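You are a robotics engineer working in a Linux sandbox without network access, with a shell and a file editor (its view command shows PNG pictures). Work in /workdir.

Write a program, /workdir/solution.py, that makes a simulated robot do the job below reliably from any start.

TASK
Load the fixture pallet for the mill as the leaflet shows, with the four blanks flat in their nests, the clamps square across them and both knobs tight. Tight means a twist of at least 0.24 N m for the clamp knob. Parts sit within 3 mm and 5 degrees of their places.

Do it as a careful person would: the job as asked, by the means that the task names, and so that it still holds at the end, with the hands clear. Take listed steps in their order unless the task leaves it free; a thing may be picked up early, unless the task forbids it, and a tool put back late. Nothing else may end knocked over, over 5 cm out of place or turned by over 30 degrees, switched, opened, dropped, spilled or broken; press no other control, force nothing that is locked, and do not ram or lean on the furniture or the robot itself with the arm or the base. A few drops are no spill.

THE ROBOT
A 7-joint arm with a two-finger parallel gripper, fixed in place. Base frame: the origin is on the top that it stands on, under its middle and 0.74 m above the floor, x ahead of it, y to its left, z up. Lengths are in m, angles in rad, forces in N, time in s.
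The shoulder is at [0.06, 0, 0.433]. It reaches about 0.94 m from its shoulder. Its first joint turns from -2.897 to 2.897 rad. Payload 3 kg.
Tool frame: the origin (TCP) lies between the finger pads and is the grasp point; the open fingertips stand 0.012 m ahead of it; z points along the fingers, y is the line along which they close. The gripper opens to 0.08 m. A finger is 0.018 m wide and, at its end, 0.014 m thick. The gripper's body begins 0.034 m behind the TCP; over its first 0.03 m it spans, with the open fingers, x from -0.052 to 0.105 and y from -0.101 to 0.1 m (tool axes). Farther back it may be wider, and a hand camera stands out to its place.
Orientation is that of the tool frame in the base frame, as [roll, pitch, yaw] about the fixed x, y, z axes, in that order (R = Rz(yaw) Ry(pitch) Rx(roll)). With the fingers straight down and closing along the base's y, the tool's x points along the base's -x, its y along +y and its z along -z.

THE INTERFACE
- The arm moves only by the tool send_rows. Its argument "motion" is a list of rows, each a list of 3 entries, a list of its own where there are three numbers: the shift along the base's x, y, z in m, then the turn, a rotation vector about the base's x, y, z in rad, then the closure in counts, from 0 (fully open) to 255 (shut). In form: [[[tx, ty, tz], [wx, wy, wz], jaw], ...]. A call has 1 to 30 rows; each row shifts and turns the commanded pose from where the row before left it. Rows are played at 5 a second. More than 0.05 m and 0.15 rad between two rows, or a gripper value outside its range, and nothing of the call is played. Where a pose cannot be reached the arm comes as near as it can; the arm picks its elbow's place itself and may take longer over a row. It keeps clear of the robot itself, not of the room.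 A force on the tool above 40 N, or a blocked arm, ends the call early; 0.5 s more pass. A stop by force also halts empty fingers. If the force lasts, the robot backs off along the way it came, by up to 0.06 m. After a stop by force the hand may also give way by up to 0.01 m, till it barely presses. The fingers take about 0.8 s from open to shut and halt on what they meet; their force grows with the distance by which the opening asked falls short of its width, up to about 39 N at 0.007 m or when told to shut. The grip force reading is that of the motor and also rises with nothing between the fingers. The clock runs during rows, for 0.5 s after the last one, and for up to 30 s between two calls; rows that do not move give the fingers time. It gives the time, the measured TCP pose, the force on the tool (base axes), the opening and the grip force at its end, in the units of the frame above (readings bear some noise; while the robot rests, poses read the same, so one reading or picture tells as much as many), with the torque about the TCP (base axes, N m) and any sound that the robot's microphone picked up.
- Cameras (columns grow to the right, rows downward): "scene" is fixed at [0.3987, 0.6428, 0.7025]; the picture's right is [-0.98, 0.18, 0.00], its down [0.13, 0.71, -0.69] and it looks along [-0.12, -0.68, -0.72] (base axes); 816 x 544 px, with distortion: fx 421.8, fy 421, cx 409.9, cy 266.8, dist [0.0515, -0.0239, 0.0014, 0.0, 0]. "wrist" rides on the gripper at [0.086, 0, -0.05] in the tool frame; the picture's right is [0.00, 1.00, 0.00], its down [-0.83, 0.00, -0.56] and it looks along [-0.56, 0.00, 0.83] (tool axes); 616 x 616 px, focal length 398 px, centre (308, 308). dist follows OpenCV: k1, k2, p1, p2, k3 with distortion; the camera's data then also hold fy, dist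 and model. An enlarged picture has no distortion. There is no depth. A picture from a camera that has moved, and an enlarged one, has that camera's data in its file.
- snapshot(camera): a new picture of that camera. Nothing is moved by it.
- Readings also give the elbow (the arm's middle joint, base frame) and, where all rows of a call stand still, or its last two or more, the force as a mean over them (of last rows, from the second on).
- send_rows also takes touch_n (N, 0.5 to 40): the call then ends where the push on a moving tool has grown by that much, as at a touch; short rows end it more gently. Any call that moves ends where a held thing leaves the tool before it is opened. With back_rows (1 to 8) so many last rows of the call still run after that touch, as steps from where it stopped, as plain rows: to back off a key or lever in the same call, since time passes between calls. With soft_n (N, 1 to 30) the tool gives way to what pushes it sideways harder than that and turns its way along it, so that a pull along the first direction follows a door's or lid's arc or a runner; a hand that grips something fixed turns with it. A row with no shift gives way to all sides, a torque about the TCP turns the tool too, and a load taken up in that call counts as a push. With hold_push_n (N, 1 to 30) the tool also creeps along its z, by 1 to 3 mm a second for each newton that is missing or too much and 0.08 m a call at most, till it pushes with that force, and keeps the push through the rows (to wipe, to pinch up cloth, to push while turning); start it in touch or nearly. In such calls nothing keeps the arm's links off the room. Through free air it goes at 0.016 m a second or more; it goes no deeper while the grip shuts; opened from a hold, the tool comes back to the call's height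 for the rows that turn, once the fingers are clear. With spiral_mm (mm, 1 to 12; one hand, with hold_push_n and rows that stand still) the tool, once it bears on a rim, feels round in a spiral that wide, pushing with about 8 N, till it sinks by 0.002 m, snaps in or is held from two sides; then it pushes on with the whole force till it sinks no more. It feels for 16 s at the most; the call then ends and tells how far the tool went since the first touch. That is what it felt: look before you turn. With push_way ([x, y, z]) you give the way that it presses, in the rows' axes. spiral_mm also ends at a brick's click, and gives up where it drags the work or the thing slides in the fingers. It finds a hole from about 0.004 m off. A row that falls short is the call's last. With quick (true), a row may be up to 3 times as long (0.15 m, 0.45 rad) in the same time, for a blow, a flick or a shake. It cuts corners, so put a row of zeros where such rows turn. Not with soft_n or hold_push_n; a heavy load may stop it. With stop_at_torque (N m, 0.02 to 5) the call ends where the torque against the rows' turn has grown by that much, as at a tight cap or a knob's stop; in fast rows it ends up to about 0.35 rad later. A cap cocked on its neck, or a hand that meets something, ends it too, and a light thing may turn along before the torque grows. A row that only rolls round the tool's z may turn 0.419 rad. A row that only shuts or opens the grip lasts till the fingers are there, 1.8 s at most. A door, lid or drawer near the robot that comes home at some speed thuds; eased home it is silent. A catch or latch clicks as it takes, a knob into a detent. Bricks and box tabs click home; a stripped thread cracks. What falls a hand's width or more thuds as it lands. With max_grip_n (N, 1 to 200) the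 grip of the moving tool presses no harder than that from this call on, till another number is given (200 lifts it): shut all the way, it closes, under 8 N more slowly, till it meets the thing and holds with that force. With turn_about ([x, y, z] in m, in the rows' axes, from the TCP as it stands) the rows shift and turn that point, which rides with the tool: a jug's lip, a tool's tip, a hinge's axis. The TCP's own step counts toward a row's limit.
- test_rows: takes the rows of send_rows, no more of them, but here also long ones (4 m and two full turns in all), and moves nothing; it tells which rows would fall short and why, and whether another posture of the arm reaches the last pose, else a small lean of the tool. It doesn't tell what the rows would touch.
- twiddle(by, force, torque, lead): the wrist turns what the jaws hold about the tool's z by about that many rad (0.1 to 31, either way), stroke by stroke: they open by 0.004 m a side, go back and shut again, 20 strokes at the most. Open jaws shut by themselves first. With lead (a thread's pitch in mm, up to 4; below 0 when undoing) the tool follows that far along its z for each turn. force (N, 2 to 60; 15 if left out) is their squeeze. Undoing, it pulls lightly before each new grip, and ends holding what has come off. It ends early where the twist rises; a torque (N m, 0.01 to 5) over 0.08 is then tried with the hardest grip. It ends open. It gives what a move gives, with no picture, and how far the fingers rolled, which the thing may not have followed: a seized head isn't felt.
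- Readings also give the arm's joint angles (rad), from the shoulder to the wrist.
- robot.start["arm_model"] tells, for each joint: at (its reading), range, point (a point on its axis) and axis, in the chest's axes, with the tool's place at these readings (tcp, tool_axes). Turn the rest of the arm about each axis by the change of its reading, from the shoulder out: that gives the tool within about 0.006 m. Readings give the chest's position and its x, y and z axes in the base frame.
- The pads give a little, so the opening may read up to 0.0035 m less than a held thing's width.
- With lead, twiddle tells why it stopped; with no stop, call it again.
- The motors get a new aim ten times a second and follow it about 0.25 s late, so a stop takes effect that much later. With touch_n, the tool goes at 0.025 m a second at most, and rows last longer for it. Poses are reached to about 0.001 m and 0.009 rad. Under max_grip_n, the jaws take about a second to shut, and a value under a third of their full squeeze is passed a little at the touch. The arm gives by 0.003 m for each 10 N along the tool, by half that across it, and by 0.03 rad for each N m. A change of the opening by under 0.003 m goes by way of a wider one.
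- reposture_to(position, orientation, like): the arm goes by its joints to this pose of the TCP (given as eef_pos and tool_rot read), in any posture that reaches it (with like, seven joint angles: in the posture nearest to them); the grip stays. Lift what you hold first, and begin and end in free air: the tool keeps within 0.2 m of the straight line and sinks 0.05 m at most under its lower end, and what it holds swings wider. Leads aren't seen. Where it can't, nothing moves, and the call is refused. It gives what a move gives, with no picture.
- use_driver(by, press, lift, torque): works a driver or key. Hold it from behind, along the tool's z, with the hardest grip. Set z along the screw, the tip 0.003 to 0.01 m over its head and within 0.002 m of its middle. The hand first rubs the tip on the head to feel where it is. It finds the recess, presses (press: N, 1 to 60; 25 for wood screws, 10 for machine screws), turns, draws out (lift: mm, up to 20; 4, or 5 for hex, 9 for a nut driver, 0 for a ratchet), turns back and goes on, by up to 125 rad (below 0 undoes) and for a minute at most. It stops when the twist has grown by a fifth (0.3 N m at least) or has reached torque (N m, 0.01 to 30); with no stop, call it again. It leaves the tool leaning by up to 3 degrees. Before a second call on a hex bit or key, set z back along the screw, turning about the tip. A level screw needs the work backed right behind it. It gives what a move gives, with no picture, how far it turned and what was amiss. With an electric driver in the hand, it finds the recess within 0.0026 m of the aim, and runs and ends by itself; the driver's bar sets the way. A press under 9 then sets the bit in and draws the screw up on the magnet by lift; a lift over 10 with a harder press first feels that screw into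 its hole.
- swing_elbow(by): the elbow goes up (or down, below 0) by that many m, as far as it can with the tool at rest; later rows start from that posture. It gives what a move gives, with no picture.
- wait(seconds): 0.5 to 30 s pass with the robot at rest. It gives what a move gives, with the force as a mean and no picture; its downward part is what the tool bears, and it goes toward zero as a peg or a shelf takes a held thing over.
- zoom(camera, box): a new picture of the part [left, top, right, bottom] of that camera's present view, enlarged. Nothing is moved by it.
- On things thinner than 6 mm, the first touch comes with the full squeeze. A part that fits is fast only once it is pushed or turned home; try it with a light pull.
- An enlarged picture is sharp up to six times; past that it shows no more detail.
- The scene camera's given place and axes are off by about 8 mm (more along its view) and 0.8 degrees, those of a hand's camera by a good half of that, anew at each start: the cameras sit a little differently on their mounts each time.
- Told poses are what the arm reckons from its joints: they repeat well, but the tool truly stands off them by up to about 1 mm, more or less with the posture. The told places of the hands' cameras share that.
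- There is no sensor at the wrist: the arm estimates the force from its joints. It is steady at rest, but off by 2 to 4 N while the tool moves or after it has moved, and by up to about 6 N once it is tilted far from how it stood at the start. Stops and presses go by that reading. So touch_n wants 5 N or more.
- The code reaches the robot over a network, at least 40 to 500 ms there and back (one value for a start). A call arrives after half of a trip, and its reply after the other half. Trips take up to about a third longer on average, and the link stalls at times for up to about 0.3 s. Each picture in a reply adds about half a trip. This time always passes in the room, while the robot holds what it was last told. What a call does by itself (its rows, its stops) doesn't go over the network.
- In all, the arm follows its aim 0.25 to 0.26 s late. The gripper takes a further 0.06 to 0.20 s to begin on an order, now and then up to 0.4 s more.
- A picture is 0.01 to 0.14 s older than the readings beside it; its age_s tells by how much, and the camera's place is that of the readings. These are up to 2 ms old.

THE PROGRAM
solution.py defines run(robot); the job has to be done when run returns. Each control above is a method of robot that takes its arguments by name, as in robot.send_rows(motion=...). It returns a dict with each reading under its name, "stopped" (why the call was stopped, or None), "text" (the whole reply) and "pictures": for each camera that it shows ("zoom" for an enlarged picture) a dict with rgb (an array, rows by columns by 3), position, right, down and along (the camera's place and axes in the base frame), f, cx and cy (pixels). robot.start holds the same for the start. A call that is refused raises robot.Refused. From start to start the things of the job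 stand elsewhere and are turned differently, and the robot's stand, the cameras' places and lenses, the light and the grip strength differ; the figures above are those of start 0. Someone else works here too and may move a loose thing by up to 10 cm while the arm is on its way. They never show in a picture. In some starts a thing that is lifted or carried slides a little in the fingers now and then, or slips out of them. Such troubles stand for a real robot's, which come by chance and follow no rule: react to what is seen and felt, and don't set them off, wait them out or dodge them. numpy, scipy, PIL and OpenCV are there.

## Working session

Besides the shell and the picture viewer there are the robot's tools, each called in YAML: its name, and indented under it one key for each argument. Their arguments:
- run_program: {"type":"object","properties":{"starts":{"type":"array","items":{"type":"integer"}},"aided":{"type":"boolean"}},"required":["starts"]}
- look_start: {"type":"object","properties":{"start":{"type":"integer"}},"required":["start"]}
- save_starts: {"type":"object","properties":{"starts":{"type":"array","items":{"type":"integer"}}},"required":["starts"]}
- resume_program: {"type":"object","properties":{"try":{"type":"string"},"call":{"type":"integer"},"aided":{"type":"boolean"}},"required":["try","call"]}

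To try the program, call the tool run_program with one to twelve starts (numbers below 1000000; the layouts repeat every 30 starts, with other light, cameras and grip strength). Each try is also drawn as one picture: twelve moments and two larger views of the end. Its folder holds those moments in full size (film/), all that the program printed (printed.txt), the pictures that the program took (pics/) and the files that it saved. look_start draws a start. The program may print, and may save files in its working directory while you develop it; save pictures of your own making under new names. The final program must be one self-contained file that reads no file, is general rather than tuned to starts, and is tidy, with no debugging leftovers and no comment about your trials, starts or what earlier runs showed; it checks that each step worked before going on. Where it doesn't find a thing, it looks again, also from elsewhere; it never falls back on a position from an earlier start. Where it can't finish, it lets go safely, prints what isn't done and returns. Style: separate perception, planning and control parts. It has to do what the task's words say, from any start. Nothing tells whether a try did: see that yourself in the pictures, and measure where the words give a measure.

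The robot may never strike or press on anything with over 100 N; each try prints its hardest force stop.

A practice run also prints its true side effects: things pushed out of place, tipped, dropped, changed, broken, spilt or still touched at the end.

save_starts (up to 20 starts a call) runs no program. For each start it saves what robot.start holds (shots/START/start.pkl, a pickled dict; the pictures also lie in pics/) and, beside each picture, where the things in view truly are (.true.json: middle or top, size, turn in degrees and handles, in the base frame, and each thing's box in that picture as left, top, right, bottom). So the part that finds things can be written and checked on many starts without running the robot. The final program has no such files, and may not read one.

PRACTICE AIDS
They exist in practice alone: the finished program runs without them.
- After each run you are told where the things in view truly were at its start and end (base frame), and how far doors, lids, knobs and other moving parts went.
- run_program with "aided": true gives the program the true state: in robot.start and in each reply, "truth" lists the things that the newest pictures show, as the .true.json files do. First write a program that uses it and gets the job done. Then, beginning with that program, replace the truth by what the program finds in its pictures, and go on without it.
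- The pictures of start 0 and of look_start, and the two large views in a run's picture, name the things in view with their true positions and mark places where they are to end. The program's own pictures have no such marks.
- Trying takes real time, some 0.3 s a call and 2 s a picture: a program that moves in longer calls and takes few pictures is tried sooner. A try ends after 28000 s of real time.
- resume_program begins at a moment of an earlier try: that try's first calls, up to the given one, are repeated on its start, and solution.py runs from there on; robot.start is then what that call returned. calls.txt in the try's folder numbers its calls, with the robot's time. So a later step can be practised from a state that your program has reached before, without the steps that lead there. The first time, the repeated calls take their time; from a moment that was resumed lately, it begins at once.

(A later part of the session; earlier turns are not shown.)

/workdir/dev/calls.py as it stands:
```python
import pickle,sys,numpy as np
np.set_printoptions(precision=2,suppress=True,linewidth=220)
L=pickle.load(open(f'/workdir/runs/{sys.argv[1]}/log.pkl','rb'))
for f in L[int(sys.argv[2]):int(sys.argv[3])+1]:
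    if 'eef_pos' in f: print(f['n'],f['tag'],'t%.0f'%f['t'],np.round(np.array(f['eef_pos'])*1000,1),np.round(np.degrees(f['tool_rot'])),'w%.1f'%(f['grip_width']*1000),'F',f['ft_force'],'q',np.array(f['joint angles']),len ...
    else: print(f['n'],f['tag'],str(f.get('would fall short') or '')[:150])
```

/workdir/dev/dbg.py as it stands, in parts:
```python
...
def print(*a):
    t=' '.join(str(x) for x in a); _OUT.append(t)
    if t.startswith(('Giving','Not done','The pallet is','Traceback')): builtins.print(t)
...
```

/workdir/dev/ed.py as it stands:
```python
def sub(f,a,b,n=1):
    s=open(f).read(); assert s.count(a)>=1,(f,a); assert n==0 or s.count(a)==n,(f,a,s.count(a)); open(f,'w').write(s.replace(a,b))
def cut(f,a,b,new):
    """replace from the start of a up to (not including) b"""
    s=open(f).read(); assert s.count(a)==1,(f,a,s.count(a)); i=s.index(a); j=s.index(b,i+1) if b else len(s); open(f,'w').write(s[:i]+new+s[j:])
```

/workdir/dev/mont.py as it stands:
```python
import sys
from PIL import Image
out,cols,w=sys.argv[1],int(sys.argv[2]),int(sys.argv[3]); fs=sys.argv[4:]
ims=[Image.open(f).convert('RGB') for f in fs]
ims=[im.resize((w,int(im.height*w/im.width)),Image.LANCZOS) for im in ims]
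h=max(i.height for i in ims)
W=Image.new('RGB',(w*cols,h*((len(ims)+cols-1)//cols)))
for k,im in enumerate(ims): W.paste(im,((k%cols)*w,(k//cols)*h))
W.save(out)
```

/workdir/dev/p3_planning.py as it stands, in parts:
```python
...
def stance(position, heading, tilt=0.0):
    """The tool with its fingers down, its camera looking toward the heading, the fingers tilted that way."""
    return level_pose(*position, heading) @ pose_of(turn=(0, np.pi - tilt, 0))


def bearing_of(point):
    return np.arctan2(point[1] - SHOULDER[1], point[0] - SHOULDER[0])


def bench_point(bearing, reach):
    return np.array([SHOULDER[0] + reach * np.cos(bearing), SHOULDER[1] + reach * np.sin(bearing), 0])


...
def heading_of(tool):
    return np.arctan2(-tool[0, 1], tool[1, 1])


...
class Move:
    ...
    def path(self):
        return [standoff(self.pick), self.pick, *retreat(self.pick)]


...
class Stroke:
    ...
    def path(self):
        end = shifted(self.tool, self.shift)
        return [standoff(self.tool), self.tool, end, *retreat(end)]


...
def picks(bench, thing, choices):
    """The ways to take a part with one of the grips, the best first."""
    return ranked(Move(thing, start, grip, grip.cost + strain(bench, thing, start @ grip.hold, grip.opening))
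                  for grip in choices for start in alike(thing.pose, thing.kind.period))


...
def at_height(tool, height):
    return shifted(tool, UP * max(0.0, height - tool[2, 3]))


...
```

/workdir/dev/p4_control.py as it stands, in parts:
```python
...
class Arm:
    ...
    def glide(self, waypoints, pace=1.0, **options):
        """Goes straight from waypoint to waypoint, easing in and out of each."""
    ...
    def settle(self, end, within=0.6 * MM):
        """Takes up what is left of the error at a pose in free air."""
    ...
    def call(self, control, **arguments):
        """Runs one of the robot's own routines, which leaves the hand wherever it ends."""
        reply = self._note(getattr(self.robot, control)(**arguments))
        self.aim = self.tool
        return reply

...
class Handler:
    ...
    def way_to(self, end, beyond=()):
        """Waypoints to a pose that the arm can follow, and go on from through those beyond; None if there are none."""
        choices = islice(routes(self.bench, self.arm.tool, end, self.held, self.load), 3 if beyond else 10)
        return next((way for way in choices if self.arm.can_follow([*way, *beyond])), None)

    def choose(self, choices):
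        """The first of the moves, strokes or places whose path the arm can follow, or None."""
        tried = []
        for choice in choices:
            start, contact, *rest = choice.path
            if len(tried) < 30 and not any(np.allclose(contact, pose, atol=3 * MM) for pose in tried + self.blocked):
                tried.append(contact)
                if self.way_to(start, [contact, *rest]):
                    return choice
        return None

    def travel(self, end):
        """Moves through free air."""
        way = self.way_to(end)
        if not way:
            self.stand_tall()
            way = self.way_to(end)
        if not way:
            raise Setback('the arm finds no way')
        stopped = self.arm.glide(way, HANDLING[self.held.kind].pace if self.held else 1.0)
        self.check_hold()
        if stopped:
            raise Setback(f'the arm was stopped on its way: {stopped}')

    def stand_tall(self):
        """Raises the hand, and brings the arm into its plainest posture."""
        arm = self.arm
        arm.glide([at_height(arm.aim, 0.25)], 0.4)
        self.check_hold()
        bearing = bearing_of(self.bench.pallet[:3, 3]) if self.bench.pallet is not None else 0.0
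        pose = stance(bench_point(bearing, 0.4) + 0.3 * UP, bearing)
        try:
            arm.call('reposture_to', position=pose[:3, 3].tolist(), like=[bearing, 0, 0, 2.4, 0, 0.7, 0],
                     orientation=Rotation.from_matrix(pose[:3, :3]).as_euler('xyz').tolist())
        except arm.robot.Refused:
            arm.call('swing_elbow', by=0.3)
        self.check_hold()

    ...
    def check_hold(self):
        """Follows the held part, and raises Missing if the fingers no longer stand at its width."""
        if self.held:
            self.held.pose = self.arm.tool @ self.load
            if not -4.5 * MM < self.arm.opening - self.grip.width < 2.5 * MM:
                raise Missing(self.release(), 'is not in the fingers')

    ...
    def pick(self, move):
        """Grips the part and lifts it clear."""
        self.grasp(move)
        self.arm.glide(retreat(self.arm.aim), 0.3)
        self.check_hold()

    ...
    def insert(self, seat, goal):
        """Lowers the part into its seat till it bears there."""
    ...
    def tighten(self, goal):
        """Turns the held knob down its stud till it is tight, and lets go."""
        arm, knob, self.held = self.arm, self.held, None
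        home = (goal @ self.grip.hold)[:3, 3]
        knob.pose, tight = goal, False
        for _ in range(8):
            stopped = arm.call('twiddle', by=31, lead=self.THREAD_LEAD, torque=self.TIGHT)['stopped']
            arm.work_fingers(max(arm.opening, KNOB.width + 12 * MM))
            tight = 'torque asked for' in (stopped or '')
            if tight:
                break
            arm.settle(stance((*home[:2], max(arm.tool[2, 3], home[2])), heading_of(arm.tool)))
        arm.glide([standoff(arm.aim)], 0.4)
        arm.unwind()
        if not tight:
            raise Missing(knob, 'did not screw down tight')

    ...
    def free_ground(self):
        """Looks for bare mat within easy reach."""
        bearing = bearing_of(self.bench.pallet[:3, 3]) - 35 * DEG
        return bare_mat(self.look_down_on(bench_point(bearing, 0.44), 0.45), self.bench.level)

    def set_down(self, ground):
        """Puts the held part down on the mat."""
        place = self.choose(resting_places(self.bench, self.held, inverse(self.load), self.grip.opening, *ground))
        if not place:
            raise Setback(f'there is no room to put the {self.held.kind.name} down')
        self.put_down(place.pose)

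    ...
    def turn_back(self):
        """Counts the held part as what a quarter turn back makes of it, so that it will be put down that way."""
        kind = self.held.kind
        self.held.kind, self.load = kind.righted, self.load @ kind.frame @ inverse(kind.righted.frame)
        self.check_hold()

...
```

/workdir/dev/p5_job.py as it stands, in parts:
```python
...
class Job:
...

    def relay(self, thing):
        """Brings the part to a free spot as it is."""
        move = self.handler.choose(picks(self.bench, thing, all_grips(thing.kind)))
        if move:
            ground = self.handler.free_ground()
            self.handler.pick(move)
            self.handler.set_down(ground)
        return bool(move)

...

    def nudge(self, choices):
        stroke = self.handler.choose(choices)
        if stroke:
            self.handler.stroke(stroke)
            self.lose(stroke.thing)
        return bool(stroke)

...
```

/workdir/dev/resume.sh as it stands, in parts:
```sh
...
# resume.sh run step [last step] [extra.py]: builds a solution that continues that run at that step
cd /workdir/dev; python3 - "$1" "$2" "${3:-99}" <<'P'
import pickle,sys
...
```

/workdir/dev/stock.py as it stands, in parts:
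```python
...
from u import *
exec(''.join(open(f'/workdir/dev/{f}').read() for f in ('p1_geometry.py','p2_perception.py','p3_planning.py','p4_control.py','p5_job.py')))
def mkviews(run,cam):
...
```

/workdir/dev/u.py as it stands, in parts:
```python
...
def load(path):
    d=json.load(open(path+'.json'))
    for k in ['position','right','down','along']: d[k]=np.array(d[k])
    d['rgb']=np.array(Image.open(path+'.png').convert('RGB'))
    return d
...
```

```bash
cd /workdir; awk '/^== 11/{p=1} /^== 13/{p=0} p' runs/028_start33/dbg.txt | grep -v "^    fit\|^stock" | cut -c1-210; python3 dev/calls.py 028_start33 919 925 | cut -c1-170;  awk '/^== 12/{p=1} /^== 13/{p=0} p' runs/028_start34/dbg.txt | grep -v "^    fit\|^stock" | cut -c1-210 | head -8
```

```text
== 11 bridge clamp 69.0 0 call 916 cpu 296
  STROKE bridge clamp (223.1 127.1 0.3; 66.5 lean 0.0) tool [220.06 127.47  28.96] [-0.42  0.05 -0.91] shift [51.96 30.    0.  ] press 0.003 cost -0.3
      [921] t1603 send_rows {'touch_n': 6} [220.5 127.7  28.9] F [-0.6, -0.7, 0.7] M [0.15, 0.11, 0.24] w0.0 ['stopped in row 9: touch']
      [923] t1606 send_rows {'touch_n': 18} [241.8 138.8  29.2] F [-0.2, 0.0, 0.0] M [0.07, 0.0, 0.1] w0.0 ['stopped in row 8: the force on the tool passed its limit at 40 N (the readings are from after the sto
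  FIND 8 v3 at (275,157) r160 4s: clamp(227,133,7 l0)0.89 clamp(198,9,21 l0)0.56
  STROKE bridge clamp (227.4 132.8 0.3; 66.6 lean 0.0) tool [224.38 133.15  28.96] [-0.42  0.05 -0.91] shift [51.96 30.    0.  ] press 0.003 cost -0.7
      [940] t1638 send_rows {'touch_n': 6} [224.2 132.2  28.9] F [-0.9, -1.2, 1.8] M [0.13, 0.06, 0.08] w0.0 ['stopped in row 9: touch']
  FIND 9 v3 at (279,163) r160 3s: clamp(261,155,7 l0)0.96 clamp(198,11,21 l0)0.32
  pick (261.3 154.7 0.3; 66.6 lean 0.0) hold [ 0.  0. 14.] bridge clamp turn 29 tilt 0 open 34 cost 5.2 put turn 27
    held w23.7 load [ 0.65 -0.1  13.82] q [-0.04  0.68  0.32  2.63 -2.2   0.25  1.27]
      [969] t1691 send_rows {'touch_n': 10} [621.4 183.7  58.2] F [0.1, -0.6, 2.3] M [0.0, 0.01, 0.09] w23.7 ['stopped in row 4: touch']
    left -0.4 [-0.33  0.57 -0.38]
== 12 bridge clamp -69.0 0 call 972 cpu 308
  pick (194.6 3.4 0.3; 33.4 lean 0.0) hold [31.    0.   16.82] bridge clamp turn 26 tilt 28 open 34 cost 4.7 RELAY
    held w23.5 load [19.77 -0.3  30.36] q [-0.24  0.47  0.26  2.87 -1.    0.44  0.47]
      [988] t1723 send_rows {'touch_n': 7} [ 476.6 -117.    17.9] F [-0.7, -0.1, 2.6] M [0.06, -0.1, 0.18] w23.5 ['stopped in row 15: touch']
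    set down (448.8 -101.0 0.3; -30.0 lean 0.0)
  pick (448.8 -101.0 0.3; -30.0 lean 0.0) hold [ 0.  0. 14.] bridge clamp turn -15 tilt 0 open 34 cost 0.7 put turn 35
    held w23.7 load [ 0.72 -0.09 13.72] q [-0.3   0.66 -0.04  2.53 -0.47 -0.06  0.65]
      [1005] t1755 send_rows {'touch_n': 10} [524.   85.2  58.2] F [-0.1, 0.1, 0.7] M [0.09, 0.0, 0.11] w23.7 ['stopped in row 2: touch']
    left -0.3 [-0.18 -0.18 -0.27]
919 send_rows t1597 [245.2 124.   83.5] [-180.  -25.  173.] w0.0 F [-0.4, -0.8, 1.3] q [-0.26  0.46  0.5   2.92 -0.27  0.24  0.64] 17 
920 send_rows t1600 [222.3 127.6  34.1] [-180.  -25.  173.] w0.0 F [-1.0, -1.0, 0.5] q [ 0.01  0.66  0.26  2.87 -0.31  0.04  0.69] 11 
921 send_rows t1603 [220.5 127.7  28.9] [-180.  -25.  173.] w0.0 F [-0.6, -0.7, 0.7] q [ 0.02  0.68  0.25  2.87 -0.31  0.02  0.69] 9 stopped in row 9: the force on the to
922 send_rows t1604 [220.5 127.7  28.8] [-180.  -25.  173.] w0.0 F [-1.1, -0.7, 3.8] q [ 0.02  0.69  0.25  2.87 -0.31  0.02  0.69] 3 
923 send_rows t1606 [241.8 138.8  29.2] [-180.  -25.  173.] w0.0 F [-0.2, 0.0, 0.0] q [-0.01  0.68  0.29  2.81 -0.3   0.09  0.69] 15 stopped in row 8: the force on the to
924 send_rows t1608 [259.  137.2  78.6] [-180.  -25.  173.] w0.0 F [-1.4, -0.8, 1.6] q [-0.21  0.48  0.49  2.87 -0.24  0.26  0.65] 9 
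925 test_rows 
== 12 bridge clamp -69.0 0 call 328 cpu 122
  STROKE bridge clamp (195.6 -8.3 -0.1; 49.0 lean 0.0) tool [197.23  -8.43  28.77] [-0.68  0.04 -0.73] shift [60.  0.  0.] press 0.003 cost 4.4
      [333] t709 send_rows {'touch_n': 6} [199.3  -8.4  29. ] F [-0.1, 0.8, 0.9] M [-0.04, 0.09, -0.09] w0.0 ['stopped in row 7: touch']
  FIND 4 v3 at (256,-8) r160 4s: clamp(242,-9,7 l0)0.83 clamp(265,18,10 l3)0.22 clamp(218,-36,7 l0)0.22
  pick (242.2 -9.2 -0.1; 48.4 lean 0.0) hold [ 0.    0.   15.92] bridge clamp turn 51 tilt 15 open 34 cost 2.9 RELAY
    held w23.8 load [-3.75  0.8  15.62] q [ 1.2   0.73 -0.47  2.82  1.81  0.31 -1.92]
      [363] t768 send_rows {'touch_n': 7} [ 359.6 -267.4   15.7] F [0.2, 0.5, 0.8] M [-0.09, 0.17, -0.06] w23.8 ['stopped in row 16: touch']
    set down (359.1 -267.1 -0.1; -45.0 lean 0.0)
```

```bash
cd /workdir; grep -h twiddle runs/028_start3[45]/dbg.txt | cut -c1-330 | sed 's/{.*}//' | sed -n '1,6p'; tail -4 runs/028_start35/calls.txt; python3 dev/calls.py 028_start35 421 430 | cut -c1-150
```

```text
      [439] t982 twiddle  [621.2 183.7  90.7] F [-0.9, -1.2, 1.8] M [0.02, 0.08, -0.17] w54.6 ['fingers rolled: 17.977', 'strokes: 7']
      [442] t1051 twiddle  [621.5 183.9  87.7] F [-0.4, -1.2, 1.0] M [0.11, 0.1, -0.06] w54.4 ['fingers rolled: 15.708', 'strokes: 6']
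      [445] t1134 twiddle  [621.7 182.9  94.8] F [-1.4, -1.7, 0.0] M [0.08, 0.04, -0.23] w54.4 ['fingers rolled: 14.224', 'strokes: 7']
      [448] t1202 twiddle  [621.3 183.1  96.2] F [0.7, -1.4, -0.2] M [0.12, 0.22, -0.17] w53.7 ['fingers rolled: 14.137', 'strokes: 6']
      [451] t1233 twiddle  [621.2 183.7  96.1] F [-0.6, -1.2, -0.1] M [0.2, 0.02, -0.17] w53.7 ['fingers rolled: 1.553', 'strokes: 3', 'stopped: the twist at the wrist rose to the torque asked for']
      [476] t1341 twiddle  [523.4  85.9  88.5] F [0.8, -0.2, 1.7] M [0.06, 0.13, -0.17] w52.0 ['fingers rolled: 18.326', 'strokes: 7']
427 1171.0 s send_rows
428 1174.2 s send_rows
429 1174.6 s snapshot
430 1176.8 s send_rows
421 send_rows t1074 [523.6  85.7  89.9] [-180.    0.   45.] w54.7 F [-0.2, -0.7, -0.3] q [ 0.73  0.62 -0.41  2.35  0.86  0.32  1.92] 2 
422 twiddle t1138 [524.1  85.9  87.4] [-180.   -1.   44.] w54.4 F [0.0, -1.7, -1.4] q [ 0.7   0.62 -0.38  2.35  0.86  0.3   1.92] 0 
423 send_rows t1140 [524.1  85.9  87.4] [-180.   -1.   44.] w54.4 F [-0.1, -1.7, -1.6] q [ 0.7   0.62 -0.38  2.35  0.86  0.3   1.92] 3 
424 send_rows t1141 [524.2  85.9  87.4] [-180.    0.   44.] w54.4 F [0.1, -1.4, -0.7] q [ 0.72  0.63 -0.4   2.35  0.84  0.31  1.94] 2 
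425 twiddle t1167 [523.6  85.4  86.9] [-180.    0.   73.] w54.1 F [-0.2, -1.3, -0.7] q [ 0.61  0.6  -0.3   2.37  0.72  0.26  1.52] 0 the twist at the 
426 send_rows t1168 [523.7  85.4  86.9] [-180.    0.   73.] w54.1 F [-0.1, -0.7, -0.7] q [ 0.61  0.6  -0.31  2.37  0.72  0.26  1.52] 3 
427 send_rows t1171 [523.3  84.8 147. ] [-180.    0.   73.] w54.1 F [0.0, -1.6, -1.2] q [ 0.75  0.43 -0.47  2.44  0.57  0.36  1.64] 8 
428 send_rows t1174 [523.9  85.5 146.8] [-180.   -0.  167.] w54.1 F [0.8, -1.8, 0.4] q [ 0.38  0.38 -0.16  2.46  0.2   0.31  0.27] 12 
429 snapshot 
430 send_rows t1177 [523.6  84.8 220. ] [-180.   -0.  167.] w54.1 F [0.0, -0.5, -1.1] q [ 0.43  0.17 -0.24  2.49  0.09  0.48  0.35] 6 
```

```bash
cd /workdir; cat > solution.py <<'E'
def run(robot):
    robot.send_rows(motion=[[[0,0,0],[0,0,0],255]]*5); out=[]
    for k in range(9):
        r=robot.send_rows(motion=[[[0,0,0],[0,0,0.006],255]]+[[[0,0,0],[0,0,0],255]]*2)
        out.append('%.3f:%.2f'%(r['tool_rot'][2],r['moment'][2]))
    print('loosening way (yaw:moment)',' '.join(out))
    robot.send_rows(motion=[[[0,0,0],[0,0,0],80]]*5)
E
cd dev; cat > /tmp/e.py <<'E'
import sys; sys.path.insert(0,'/workdir/dev')
from ed import sub,cut
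f='p4_control.py'
cut(f,'    def choose(self, choices):','    def travel(self, end):','''    def first_in_reach(self, choices):
        tried = []
        for choice in choices:
            start, contact, *rest = choice.path
            if len(tried) < 30 and not any(np.allclose(contact, pose, atol=3 * MM) for pose in tried + self.blocked):
                tried.append(contact)
                if self.way_to(start, [contact, *rest]):
                    return choice
        return None

    def choose(self, choices):
        """The first of the moves, strokes or places whose path the arm can follow, or None."""
        choice = self.first_in_reach(choices)
        if choices and not choice and not np.allclose(self.arm.tool, self.tall_pose(), atol=0.02):
            self.stand_tall()
            choice = self.first_in_reach(choices)
        return choice

''')
cut(f,'    def stand_tall(self):','        try:\n            arm.call(\'reposture_to\'','''    def tall_pose(self):
        bearing = bearing_of(self.bench.pallet[:3, 3]) if self.bench.pallet is not None else 0.0
        return stance(bench_point(bearing, 0.4) + 0.3 * UP, bearing)

    def stand_tall(self):
        """Raises the hand, and brings the arm into its plainest posture."""
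        arm, pose = self.arm, self.tall_pose()
        arm.glide([at_height(arm.aim, 0.25)], 0.4)
        self.check_hold()
''')
sub(f,"like=[bearing, 0, 0, 2.4, 0, 0.7, 0],","like=[heading_of(pose), 0, 0, 2.4, 0, 0.7, 0],")
sub(f,'''        home = (goal @ self.grip.hold)[:3, 3]
''','''        middle = (goal @ self.grip.hold)[:3, 3] + 2 * MM * UP
''')
sub(f,'''            arm.settle(stance((*home[:2], max(arm.tool[2, 3], home[2])), heading_of(arm.tool)))
''','''            centred = stance(middle, heading_of(arm.tool))
            arm.glide([centred])
            arm.settle(centred)
''')
f='p5_job.py'
cut(f,'    def relay(self, thing):','    def nudge(self, choices):','''    def relay(self, thing, choices=all_grips):
        """Brings the part to a free spot, with one of the grips that are the choices for its kind."""
        handler, moves = self.handler, picks(self.bench, thing, choices(thing.kind))
        ground = handler.free_ground() if moves else None
        move = handler.choose(moves)
        if move:
            handler.pick(move)
            if choices is turning_grips:
                handler.turn_back()
            handler.set_down(ground)
        return bool(move)

    def stand_up(self, thing):
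        return self.relay(thing, turning_grips)

''')
E
python3 /tmp/e.py
```

```text
(no output)
```

resume_program:
  try: "028_start35"
  call: 426

```text
start 35: the program ran to its end; ended at 1186 s after 11 calls; force stops 0; side effects: none; picture: runs/033_start35/film.png
truly, at the start (base frame, m): nest bar middle [0.441, -0.022, 0.009], turned -51.0 degrees; nest bar middle [0.377, -0.04, 0.009], turned 135.0 degrees; bar blank middle [0.66, 0.467, 0.018], turned -133.0 degrees; bar blank middle [0.707, 0.424, 0.018], turned -133.0 degrees; bar blank middle [0.754, 0.38, 0.018], turned -133.0 degrees; bar blank middle [0.801, 0.337, 0.018], turned -133.0 degrees; dowel pin middle [0.482, 0.335, 0.019], turned -135.0 degrees; dowel pin middle [0.454, 0.306, 0.019], turned -135.0 degrees; dowel pin middle [0.425, 0.278, 0.019], turned -135.0 degrees; dowel pin middle [0.397, 0.25, 0.019], turned -135.0 degrees; setting post middle [0.493, 0.256, 0.019], turned -131.0 degrees; bridge clamp middle [0.223, -0.047, 0.007], turned -145.0 degrees; thrust collar middle [0.418, 0.172, 0.005], turned -154.0 degrees; bridge clamp middle [0.25, -0.105, 0.007], turned -124.0 degrees; thrust collar middle [0.343, 0.218, 0.005], turned -168.0 degrees; clamp knob middle [0.354, -0.098, 0.011], turned -138.0 degrees
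truly, at the end (base frame, m): nest bar middle [0.521, 0.185, 0.029], turned 45.0 degrees; nest bar middle [0.624, 0.083, 0.029], turned -135.0 degrees; bar blank middle [0.503, 0.065, 0.038], turned 135.0 degrees; bar blank middle [0.544, 0.107, 0.038], turned 135.0 degrees; bar blank middle [0.601, 0.162, 0.038], turned 135.0 degrees; dowel pin middle [0.43, 0.094, 0.02], turned -149.0 degrees; setting post middle [0.573, 0.134, 0.031], turned -146.0 degrees; bridge clamp middle [0.622, 0.184, 0.051], turned -135.0 degrees; thrust collar middle [0.525, 0.085, 0.063], turned -124.0 degrees; bridge clamp middle [0.524, 0.086, 0.051], turned -135.0 degrees; clamp knob middle [0.524, 0.085, 0.079], turned -60.0 degrees; fixture pallet middle [0.573, 0.134, 0.038], turned -135.0 degrees; dowel stand middle [0.44, 0.293, 0.007], turned -135.0 degrees; leaflet middle [0.823, -0.037, 0.133], turned -136.0 degrees; pegboard tray middle [0.729, 0.403, 0.01], turned -133.0 degrees
loosening way (yaw:moment) 1.274:0.07 1.279:0.00 1.286:-0.14 1.290:0.01 1.295:-0.12 1.304:-0.14 1.311:-0.11 1.312:-0.06 1.319:-0.05
```

```bash
cd /workdir; cat > solution.py <<'E'
def run(robot):
    robot.send_rows(motion=[[[0,0,0],[0,0,0],255]]*5); out=[]
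    for k in range(14):
        r=robot.send_rows(motion=[[[0,0,0],[0,0,-0.02],255]]+[[[0,0,0],[0,0,0],255]]*2)
        out.append('%.3f:%.2f%s'%(r['tool_rot'][2],r['moment'][2],r.get('heard','')))
        if k in (0,3,6,9,13): robot.snapshot(camera='wrist')
    print('tightening way (yaw:moment)',' '.join(out))
    robot.send_rows(motion=[[[0,0,0],[0,0,0],80]]*5)
E
```

```text
(no output)
```

resume_program:
  try: "028_start35"
  call: 426

```text
start 35: the program ran to its end; ended at 1196 s after 21 calls; force stops 0; side effects: none; picture: runs/034_start35/film.png
truly, at the start (base frame, m): nest bar middle [0.441, -0.022, 0.009], turned -51.0 degrees; nest bar middle [0.377, -0.04, 0.009], turned 135.0 degrees; bar blank middle [0.66, 0.467, 0.018], turned -133.0 degrees; bar blank middle [0.707, 0.424, 0.018], turned -133.0 degrees; bar blank middle [0.754, 0.38, 0.018], turned -133.0 degrees; bar blank middle [0.801, 0.337, 0.018], turned -133.0 degrees; dowel pin middle [0.482, 0.335, 0.019], turned -135.0 degrees; dowel pin middle [0.454, 0.306, 0.019], turned -135.0 degrees; dowel pin middle [0.425, 0.278, 0.019], turned -135.0 degrees; dowel pin middle [0.397, 0.25, 0.019], turned -135.0 degrees; setting post middle [0.493, 0.256, 0.019], turned -131.0 degrees; bridge clamp middle [0.223, -0.047, 0.007], turned -145.0 degrees; thrust collar middle [0.418, 0.172, 0.005], turned -154.0 degrees; bridge clamp middle [0.25, -0.105, 0.007], turned -124.0 degrees; thrust collar middle [0.343, 0.218, 0.005], turned -168.0 degrees; clamp knob middle [0.354, -0.098, 0.011], turned -138.0 degrees
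truly, at the end (base frame, m): nest bar middle [0.521, 0.185, 0.029], turned 45.0 degrees; nest bar middle [0.624, 0.083, 0.029], turned -135.0 degrees; bar blank middle [0.503, 0.065, 0.038], turned 135.0 degrees; bar blank middle [0.544, 0.106, 0.038], turned 135.0 degrees; bar blank middle [0.601, 0.162, 0.038], turned 135.0 degrees; dowel pin middle [0.43, 0.094, 0.02], turned -149.0 degrees; setting post middle [0.573, 0.134, 0.031], turned -146.0 degrees; bridge clamp middle [0.622, 0.184, 0.051], turned -135.0 degrees; thrust collar middle [0.525, 0.085, 0.063], turned -124.0 degrees; bridge clamp middle [0.524, 0.086, 0.051], turned -135.0 degrees; clamp knob middle [0.524, 0.086, 0.079], turned -64.0 degrees; fixture pallet middle [0.573, 0.134, 0.038], turned -135.0 degrees; dowel stand middle [0.44, 0.293, 0.007], turned -135.0 degrees; leaflet middle [0.823, -0.037, 0.133], turned -136.0 degrees; pegboard tray middle [0.729, 0.403, 0.01], turned -133.0 degrees
tightening way (yaw:moment) 1.262:0.29 1.238:0.35 1.216:0.22 1.201:0.24 1.180:0.12 1.159:0.14 1.138:0.14 1.115:0.21 1.098:0.27 1.077:0.19 1.054:0.03 1.035:0.06 1.014:0.02 0.993:0.21
```

```bash
cd /workdir; cat > solution.py <<'E'
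def run(robot):
    def knob(r):
        t=robot.snapshot(camera='wrist')['truth']
        k=[x for x in (t if isinstance(t,list) else t.get('things',t)) if 'knob' in str(x.get('name',x))]
        return k
    print(knob(None))
    for tq in (0.4,0.4,0.6,0.6,0.9,1.5):
        r=robot.twiddle(by=3,lead=1.25,torque=tq)
        print(tq,r['text'].split('chest axes')[1].split('\n',1)[1].replace('\n',' ')[:150],[{a:b for a,b in x.items() if a not in('box','size','name')} for x in knob(r)])
E
```

```text
(no output)
```

resume_program:
  try: "028_start35"
  call: 426
  aided: true

```text
start 35: the program ran to its end; ended at 1323 s after 13 calls; force stops 0; side effects: none; picture: runs/035_start35/film.png
truly, at the start (base frame, m): nest bar middle [0.441, -0.022, 0.009], turned -51.0 degrees; nest bar middle [0.377, -0.04, 0.009], turned 135.0 degrees; bar blank middle [0.66, 0.467, 0.018], turned -133.0 degrees; bar blank middle [0.707, 0.424, 0.018], turned -133.0 degrees; bar blank middle [0.754, 0.38, 0.018], turned -133.0 degrees; bar blank middle [0.801, 0.337, 0.018], turned -133.0 degrees; dowel pin middle [0.482, 0.335, 0.019], turned -135.0 degrees; dowel pin middle [0.454, 0.306, 0.019], turned -135.0 degrees; dowel pin middle [0.425, 0.278, 0.019], turned -135.0 degrees; dowel pin middle [0.397, 0.25, 0.019], turned -135.0 degrees; setting post middle [0.493, 0.256, 0.019], turned -131.0 degrees; bridge clamp middle [0.223, -0.047, 0.007], turned -145.0 degrees; thrust collar middle [0.418, 0.172, 0.005], turned -154.0 degrees; bridge clamp middle [0.25, -0.105, 0.007], turned -124.0 degrees; thrust collar middle [0.343, 0.218, 0.005], turned -168.0 degrees; clamp knob middle [0.354, -0.098, 0.011], turned -138.0 degrees
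truly, at the end (base frame, m): nest bar middle [0.519, 0.187, 0.029], turned 43.0 degrees; nest bar middle [0.619, 0.082, 0.029], turned -137.0 degrees; bar blank middle [0.498, 0.068, 0.038], turned 133.0 degrees; bar blank middle [0.54, 0.108, 0.038], turned 133.0 degrees; bar blank middle [0.599, 0.162, 0.038], turned 133.0 degrees; bar blank middle [0.641, 0.202, 0.038], turned 133.0 degrees; dowel pin middle [0.425, 0.098, 0.02], turned -149.0 degrees; setting post middle [0.57, 0.134, 0.031], turned -148.0 degrees; bridge clamp middle [0.62, 0.182, 0.051], turned -136.0 degrees; thrust collar middle [0.52, 0.087, 0.063], turned -126.0 degrees; bridge clamp middle [0.52, 0.087, 0.051], turned -137.0 degrees; clamp knob middle [0.519, 0.087, 0.079], turned -77.0 degrees; fixture pallet middle [0.569, 0.135, 0.038], turned -137.0 degrees; dowel stand middle [0.44, 0.293, 0.007], turned -135.0 degrees; leaflet middle [0.823, -0.037, 0.133], turned -136.0 degrees; pegboard tray middle [0.729, 0.403, 0.01], turned -133.0 degrees
[{'name': 'clamp knob', 'centre': [0.524, 0.085, 0.079], 'size': [0.036, 0.034, 0.022], 'yaw': -61.0, 'tilt': 0, 'foot_top_z': [0.068, 0.09]}]
0.4 fingers rolled: 1.187 strokes: 3 stopped: the twist at the wrist rose to the torque asked for [{'centre': [0.523, 0.086, 0.079], 'yaw': -67.0, 'tilt': 0, 'foot_top_z': [0.068, 0.09]}]
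0.4 fingers rolled: 3.002 strokes: 2 [{'centre': [0.523, 0.086, 0.079], 'yaw': -70.0, 'tilt': 0, 'foot_top_z': [0.068, 0.09]}]
0.6 fingers rolled: 2.775 strokes: 4 stopped: the twist at the wrist rose to the torque asked for [{'centre': [0.522, 0.086, 0.079], 'yaw': -74.0, 'tilt': 0, 'foot_top_z': [0.068, 0.09]}]
0.6 fingers rolled: 3.002 strokes: 3 [{'centre': [0.521, 0.087, 0.079], 'yaw': -75.0, 'tilt': 0, 'foot_top_z': [0.068, 0.09]}]
0.9 fingers rolled: 3.002 strokes: 3 [{'centre': [0.52, 0.087, 0.079], 'yaw': -76.0, 'tilt': 0, 'foot_top_z': [0.068, 0.09]}]
1.5 fingers rolled: 3.002 strokes: 3 [{'centre': [0.519, 0.087, 0.079], 'yaw': -77.0, 'tilt': 0, 'foot_top_z': [0.068, 0.09]}]
```

```bash
cd /workdir; cat > solution.py <<'E'
import numpy as np
def run(robot):
    def knob():
        t=robot.snapshot(camera='wrist')['truth']
        return [(x['yaw']) for x in t if 'knob' in x['name'] and abs(x['centre'][0]-0.524)<0.02][0]
    Z=[0,0,0]
    def rows(w,n,j,**k): return robot.send_rows(motion=[[Z,[0,0,w],j]]*n,**k)
    rows(0,5,255); rows(0.05,24,255); print('loosened',knob()); rows(0,5,110)
    for F in (3,6,10,14,19,200,200):
        r0=rows(0,8,255,max_grip_n=F); ms=[]
        for k in range(4): ms.append(rows(-0.05,5 if F>3 else 8,255)['moment'][2])
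        rows(0,5,110); print(F,r0['finger_force'],'yaw',knob(),'M0',r0['moment'][2],'M',ms)
        rows(0.1,10,110)
E
```

```text
(no output)
```

resume_program:
  try: "028_start35"
  call: 426
  aided: true

```text
start 35: the program ran to its end; ended at 1296 s after 60 calls; force stops 0; side effects: none; picture: runs/036_start35/film.png
truly, at the start (base frame, m): nest bar middle [0.441, -0.022, 0.009], turned -51.0 degrees; nest bar middle [0.377, -0.04, 0.009], turned 135.0 degrees; bar blank middle [0.66, 0.467, 0.018], turned -133.0 degrees; bar blank middle [0.707, 0.424, 0.018], turned -133.0 degrees; bar blank middle [0.754, 0.38, 0.018], turned -133.0 degrees; bar blank middle [0.801, 0.337, 0.018], turned -133.0 degrees; dowel pin middle [0.482, 0.335, 0.019], turned -135.0 degrees; dowel pin middle [0.454, 0.306, 0.019], turned -135.0 degrees; dowel pin middle [0.425, 0.278, 0.019], turned -135.0 degrees; dowel pin middle [0.397, 0.25, 0.019], turned -135.0 degrees; setting post middle [0.493, 0.256, 0.019], turned -131.0 degrees; bridge clamp middle [0.223, -0.047, 0.007], turned -145.0 degrees; thrust collar middle [0.418, 0.172, 0.005], turned -154.0 degrees; bridge clamp middle [0.25, -0.105, 0.007], turned -124.0 degrees; thrust collar middle [0.343, 0.218, 0.005], turned -168.0 degrees; clamp knob middle [0.354, -0.098, 0.011], turned -138.0 degrees
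truly, at the end (base frame, m): nest bar middle [0.521, 0.185, 0.029], turned 45.0 degrees; nest bar middle [0.624, 0.083, 0.029], turned -135.0 degrees; bar blank middle [0.503, 0.065, 0.038], turned 135.0 degrees; bar blank middle [0.544, 0.107, 0.038], turned 135.0 degrees; bar blank middle [0.601, 0.162, 0.038], turned 135.0 degrees; bar blank middle [0.642, 0.204, 0.038], turned 135.0 degrees; dowel pin middle [0.429, 0.094, 0.02], turned -149.0 degrees; setting post middle [0.573, 0.134, 0.031], turned -146.0 degrees; thrust collar middle [0.525, 0.085, 0.063], turned -124.0 degrees; bridge clamp middle [0.524, 0.086, 0.051], turned -135.0 degrees; clamp knob middle [0.524, 0.086, 0.079], turned -72.0 degrees; fixture pallet middle [0.573, 0.134, 0.038], turned -135.0 degrees; dowel stand middle [0.44, 0.293, 0.007], turned -135.0 degrees; leaflet middle [0.823, -0.037, 0.133], turned -136.0 degrees; pegboard tray middle [0.729, 0.403, 0.01], turned -133.0 degrees
loosened -3.0
3 3.4 yaw -33.0 M0 -0.03 M [0.11, -0.04, 0.04, 0.08]
6 7.5 yaw -45.0 M0 -0.02 M [0.1, 0.05, 0.08, -0.02]
10 9.6 yaw -52.0 M0 -0.05 M [0.21, 0.19, -0.04, 0.3]
14 13.9 yaw -58.0 M0 -0.16 M [0.17, 0.33, 0.13, 0.16]
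19 18.6 yaw -62.0 M0 0.13 M [0.14, 0.54, 0.21, -0.01]
200 24.0 yaw -71.0 M0 0.11 M [0.19, 0.49, 0.36, 0.18]
200 23.6 yaw -72.0 M0 0.24 M [0.3, 0.13, 0.49, 0.19]
```

```bash
cd /workdir; python3 - <<'E'
import pickle,glob,re,numpy as np
for r in sorted(glob.glob('runs/0[12]*')):
    try: L=pickle.load(open(r+'/log.pkl','rb'))
    except: continue
    o=[]
    for e in L:
        if e['tag']=='twiddle': o.append('%.0f@%.0f%s'%(e['fingers rolled'],e['eef_pos'][2]*1000,'T |' if 'asked' in (e['stopped'] or '') else ('?' if e['stopped'] else '')))
    if o: print(r[5:],'F%.0f'%max(e.get('finger_force',0) for e in L),' '.join(o))
E
```

```text
010_start0 F39 18@90 16@86 3@85T | 0@85T |
011_start2 F37 18@90 16@87 2@86T | 18@90 16@86 2@85T |
012_start0 F40 18@91 16@88 3@88T | 18@90 16@86 7@87T |
012_start3 F31 18@92 16@88 4@88T | 18@90 16@87 7@87T |
012_start5 F24 18@91 16@89 3@88T | 18@91 16@88 5@88?
012_start6 F40 18@91 16@88 5@88T | 18@91 16@88 3@87T |
017_start8 F27 18@90 16@87 4@87T |
018_start13 F28 18@92 16@89 7@91T |
018_start14 F41 18@90 16@87 3@86T | 18@91 16@87 4@89T |
023_start12 F34 18@90 16@86 2@85T | 18@90 16@86 2@85T |
027_start8 F27 18@92 16@88 4@87T |
028_start33 F30 18@91 16@88 6@89T | 18@92 16@89 4@90T |
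028_start34 F39 18@91 16@88 14@95 14@96 2@96T | 18@88 16@85 3@86T |
028_start35 F25 18@90 16@86 4@87T | 18@90 16@87 2@87T |
```

```bash
cd /workdir; grep -h twiddle runs/012_start5/dbg.txt | tail -1 | cut -c1-330; tail -4 runs/012_start5/dbg.txt | cut -c1-250;  python3 - <<'E'
import pickle,glob,re,numpy as np
L=pickle.load(open('runs/028_start34/log.pkl','rb'))
for e in L[442:452]:
    if 'eef_pos' in e: print(e['n'],e['tag'],e['eef_pos'],np.round(e['tool_rot'],2),e['joint angles'])
E
```

```text
      [334] t991 twiddle {'by': 31, 'lead': 1.25, 'torque': 0.4} [523.2  85.7  88.5] F [-0.1, -3.5, 1.0] M [0.52, 0.31, 0.29] w35.8 ['stopped: the force on the tool passed its limit at 40 N (the readings are from after the stop); the commanded pose is now the measured one', 'fingers rolled: 5.428', 'strokes: 3']
Giving up: the clamp knob could not be fitted.
      [346] t1007 send_rows {} [526.6  83.2 172.5] F [0.4, -2.2, 1.3] M [0.31, 0.33, 0.16] w79.5 ['out of reach, approached as far as the arm can: row 2 (row 2: joint 7 at its end (1 is at the shoulder); short by 0.013 m and 0.0 rad)']
Not done: 1 x clamp knob.
END cpu 79
442 twiddle [0.6215, 0.1839, 0.0877] [-3.14 -0.01  1.12] [0.731, 0.792, -0.382, 1.965, 0.613, 0.496, 1.93]
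443 send_rows [0.6215, 0.1838, 0.0877] [-3.14 -0.01  1.12] [0.731, 0.792, -0.382, 1.965, 0.613, 0.496, 1.93]
444 send_rows [0.6216, 0.1838, 0.0877] [ 3.14 -0.    1.12] [0.74, 0.796, -0.389, 1.965, 0.607, 0.496, 1.939]
445 twiddle [0.6217, 0.1829, 0.0948] [ 3.14 -0.    2.6 ] [0.429, 0.719, -0.103, 1.998, 0.171, 0.431, 0.742]
446 send_rows [0.6217, 0.1829, 0.0948] [ 3.14 -0.    2.6 ] [0.429, 0.719, -0.103, 1.998, 0.171, 0.431, 0.742]
447 send_rows [0.6217, 0.184, 0.0946] [ 3.14 -0.    2.6 ] [0.431, 0.719, -0.103, 1.998, 0.171, 0.431, 0.744]
448 twiddle [0.6213, 0.1831, 0.0962] [-3.14 -0.01  1.03] [0.719, 0.766, -0.374, 1.981, 0.59, 0.494, 2.023]
449 send_rows [0.6213, 0.1831, 0.0961] [-3.14 -0.01  1.03] [0.719, 0.766, -0.374, 1.981, 0.59, 0.494, 2.023]
450 send_rows [0.6211, 0.1839, 0.096] [3.14 0.   1.03] [0.738, 0.773, -0.391, 1.974, 0.572, 0.506, 2.047]
451 twiddle [0.6212, 0.1837, 0.0961] [-3.14  0.    2.4 ] [0.476, 0.719, -0.143, 2.002, 0.215, 0.435, 0.92]
```

```bash
cd /workdir; cat > solution.py <<'E'
def run(robot):
    def knob():
        t=robot.snapshot(camera='wrist')['truth']
        return [(x['yaw'],x['centre'][:2]) for x in t if 'knob' in x['name'] and abs(x['centre'][0]-0.524)<0.02][0]
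    Z=[0,0,0]
    def rows(w,n,j,**k): return robot.send_rows(motion=[[Z,[0,0,w],j]]*n,**k)
    for tq,F,back in ((0.5,60,0),(0.5,60,20),(0.5,60,20),(0.5,30,20),(0.5,15,20),(0.5,15,20),(0.5,60,0)):
        if back: rows(0,5,255); rows(0.07,back,255); rows(0,5,90)
        r=robot.twiddle(by=5,lead=0.1,torque=tq,force=F)
        print(tq,F,back,r['fingers rolled'],r['strokes'],(r['stopped'] or '')[-20:],knob())
E
```

```text
(no output)
```

resume_program:
  try: "028_start35"
  call: 426
  aided: true

```text
start 35: the program ran to its end; ended at 1377 s after 29 calls; force stops 0; side effects: none; picture: runs/037_start35/film.png
truly, at the start (base frame, m): nest bar middle [0.441, -0.022, 0.009], turned -51.0 degrees; nest bar middle [0.377, -0.04, 0.009], turned 135.0 degrees; bar blank middle [0.66, 0.467, 0.018], turned -133.0 degrees; bar blank middle [0.707, 0.424, 0.018], turned -133.0 degrees; bar blank middle [0.754, 0.38, 0.018], turned -133.0 degrees; bar blank middle [0.801, 0.337, 0.018], turned -133.0 degrees; dowel pin middle [0.482, 0.335, 0.019], turned -135.0 degrees; dowel pin middle [0.454, 0.306, 0.019], turned -135.0 degrees; dowel pin middle [0.425, 0.278, 0.019], turned -135.0 degrees; dowel pin middle [0.397, 0.25, 0.019], turned -135.0 degrees; setting post middle [0.493, 0.256, 0.019], turned -131.0 degrees; bridge clamp middle [0.223, -0.047, 0.007], turned -145.0 degrees; thrust collar middle [0.418, 0.172, 0.005], turned -154.0 degrees; bridge clamp middle [0.25, -0.105, 0.007], turned -124.0 degrees; thrust collar middle [0.343, 0.218, 0.005], turned -168.0 degrees; clamp knob middle [0.354, -0.098, 0.011], turned -138.0 degrees
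truly, at the end (base frame, m): nest bar middle [0.52, 0.185, 0.029], turned 44.0 degrees; nest bar middle [0.622, 0.082, 0.029], turned -136.0 degrees; bar blank middle [0.501, 0.065, 0.038], turned 134.0 degrees; bar blank middle [0.543, 0.106, 0.038], turned 134.0 degrees; bar blank middle [0.6, 0.162, 0.038], turned 134.0 degrees; bar blank middle [0.641, 0.202, 0.038], turned 134.0 degrees; dowel pin middle [0.529, -0.009, 0.02], turned 168.0 degrees; dowel pin middle [0.428, 0.094, 0.02], turned -148.0 degrees; setting post middle [0.572, 0.133, 0.031], turned -146.0 degrees; bridge clamp middle [0.621, 0.182, 0.051], turned -135.0 degrees; thrust collar middle [0.523, 0.085, 0.063], turned -124.0 degrees; bridge clamp middle [0.523, 0.085, 0.051], turned -135.0 degrees; thrust collar middle [0.621, 0.182, 0.063], turned 177.0 degrees; clamp knob middle [0.522, 0.085, 0.079], turned -76.0 degrees; clamp knob middle [0.621, 0.182, 0.079], turned -51.0 degrees; fixture pallet middle [0.571, 0.134, 0.038], turned -136.0 degrees
0.5 60 0 4.992 3  (-82.0, [0.523, 0.085])
0.5 60 20 0.367 2 the torque asked for (-81.0, [0.523, 0.085])
0.5 60 20 0.035 2 the torque asked for (-80.0, [0.523, 0.085])
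0.5 30 20 0.017 2 the torque asked for (-77.0, [0.523, 0.085])
0.5 15 20 4.992 2  (-68.0, [0.522, 0.085])
0.5 15 20 3.438 4 p, at about 0.47 N m (-75.0, [0.522, 0.085])
0.5 60 0 4.102 6 the torque asked for (-76.0, [0.522, 0.085])
```

```bash
cd /workdir; grep twiddle runs/028_start34/dbg.txt | tail -1 | cut -c1-60; cat > solution.py <<'E'
def run(robot):
    def knob():
        t=robot.snapshot(camera='wrist')['truth']
        return [(x['yaw'],x['centre'][:2]) for x in t if 'knob' in x['name'] and abs(x['centre'][0]-0.524)<0.02][0]
    Z=[0,0,0]
    def rows(w,n,j,**k): return robot.send_rows(motion=[[Z,[0,0,w],j]]*n,**k)
    print(knob())
    for w,n in ((0.05,8),(0.05,16),(0.12,8),(0.12,8)):
        f=rows(0,4,255)['finger_force']; r=rows(-w,n,255); rows(0,4,90); print(w,n,f,r['moment'][2],r['stopped'],r.get('heard'),knob()); rows(w*n/10,10,90)
    for k in range(2):
        r=robot.twiddle(by=3,torque=2,force=60); print(r['text'].split('chest axes')[1].split('\n',1)[1].replace('\n',' '),knob())
    rows(0,4,255); r=rows(0.1,15,255); print('loosened',r['moment'][2],knob()); rows(0,4,90)
    for F in (3,7,12):
        r0=rows(0,8,255,max_grip_n=F); rows(-0.05,20,255); rows(0,5,110); print(F,r0['finger_force'],knob()); rows(0.1,10,110)
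E
```

```text
      [482] t1451 twiddle {'by': 31, 'lead': 1.25, 'torque':
```

```bash
cd /workdir; tail -8 runs/028_start34/calls.txt
```

```text
480 1411.5 s send_rows
481 1412.8 s send_rows
482 1450.8 s twiddle
483 1452.5 s send_rows
484 1455.0 s send_rows
485 1457.9 s send_rows
486 1458.3 s snapshot
487 1460.7 s send_rows
```

resume_program:
  try: "028_start34"
  call: 483
  aided: true

```text
start 34: the program ran to its end; ended at 1600 s after 44 calls; force stops 0; side effects: none; picture: runs/038_start34/film.png
truly, at the start (base frame, m): nest bar middle [0.421, -0.006, 0.009], turned -41.0 degrees; nest bar middle [0.387, -0.062, 0.009], turned 138.0 degrees; bar blank middle [0.71, 0.414, 0.018], turned -140.0 degrees; bar blank middle [0.751, 0.365, 0.018], turned -140.0 degrees; bar blank middle [0.792, 0.317, 0.018], turned -140.0 degrees; bar blank middle [0.834, 0.268, 0.018], turned -140.0 degrees; dowel pin middle [0.527, 0.371, 0.019], turned -122.0 degrees; dowel pin middle [0.506, 0.337, 0.019], turned -122.0 degrees; dowel pin middle [0.484, 0.303, 0.019], turned -122.0 degrees; dowel pin middle [0.463, 0.27, 0.019], turned -122.0 degrees; setting post middle [0.417, 0.245, 0.019], turned -149.0 degrees; bridge clamp middle [0.195, -0.009, 0.007], turned -131.0 degrees; thrust collar middle [0.4, 0.198, 0.005], turned -118.0 degrees; bridge clamp middle [0.274, -0.062, 0.007], turned -117.0 degrees; thrust collar middle [0.333, 0.198, 0.005], turned -127.0 degrees; clamp knob middle [0.336, -0.107, 0.011], turned -161.0 degrees
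truly, at the end (base frame, m): nest bar middle [0.521, 0.186, 0.029], turned 44.0 degrees; nest bar middle [0.622, 0.082, 0.029], turned -136.0 degrees; bar blank middle [0.502, 0.066, 0.038], turned 134.0 degrees; bar blank middle [0.543, 0.107, 0.038], turned 134.0 degrees; bar blank middle [0.6, 0.162, 0.038], turned 135.0 degrees; bar blank middle [0.642, 0.202, 0.038], turned 135.0 degrees; dowel pin middle [0.614, 0.276, 0.02], turned -135.0 degrees; dowel pin middle [0.428, 0.095, 0.02], turned -148.0 degrees; dowel pin middle [0.53, -0.009, 0.02], turned -170.0 degrees; setting post middle [0.572, 0.134, 0.031], turned -165.0 degrees; bridge clamp middle [0.523, 0.086, 0.051], turned -136.0 degrees; thrust collar middle [0.523, 0.086, 0.063], turned -108.0 degrees; bridge clamp middle [0.622, 0.182, 0.051], turned -136.0 degrees; thrust collar middle [0.621, 0.182, 0.063], turned -143.0 degrees; clamp knob middle [0.522, 0.086, 0.079], turned -122.0 degrees; clamp knob middle [0.621, 0.182, 0.079], turned -76.0 degrees
(-91.0, [0.523, 0.085])
0.05 8 38.0 0.52 None None (-111.0, [0.523, 0.085])
0.05 16 37.4 -0.01 None None (-111.0, [0.523, 0.085])
0.12 8 37.9 -0.16 None None (-112.0, [0.523, 0.085])
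0.12 8 37.7 -0.17 None None (-112.0, [0.523, 0.085])
fingers rolled: 3.002 strokes: 3 (-122.0, [0.523, 0.085])
fingers rolled: 3.002 strokes: 3 (-122.0, [0.522, 0.086])
loosened -0.25 (-122.0, [0.522, 0.086])
3 3.5 (-122.0, [0.522, 0.086])
7 9.9 (-122.0, [0.522, 0.086])
12 11.4 (-122.0, [0.522, 0.086])
```

```bash
cd /workdir; f=($(ls runs/038_start34/pics/*.png | tail -11)); python3 dev/mont.py /tmp/m.png 4 300 ${f[0]} ${f[1]} ${f[2]} ${f[4]} ${f[5]} ${f[6]} ${f[7]} ${f[10]}; for i in 0 1 2 4 5 6 7 10; do python3 -c "
import json,sys; d=json.load(open('${f[$i]}'.replace('.png','.json'))); print([round(x,4) for x in d['position']])"; done
```

```text
[0.5239, 0.173, 0.1366]
[0.5573, 0.1664, 0.1365]
[0.5858, 0.1463, 0.1362]
[0.5945, 0.1346, 0.1366]
[0.5093, 0.1715, 0.1381]
[0.4968, 0.1681, 0.1389]
[0.4392, 0.0665, 0.1383]
[0.4383, 0.105, 0.1384]
```

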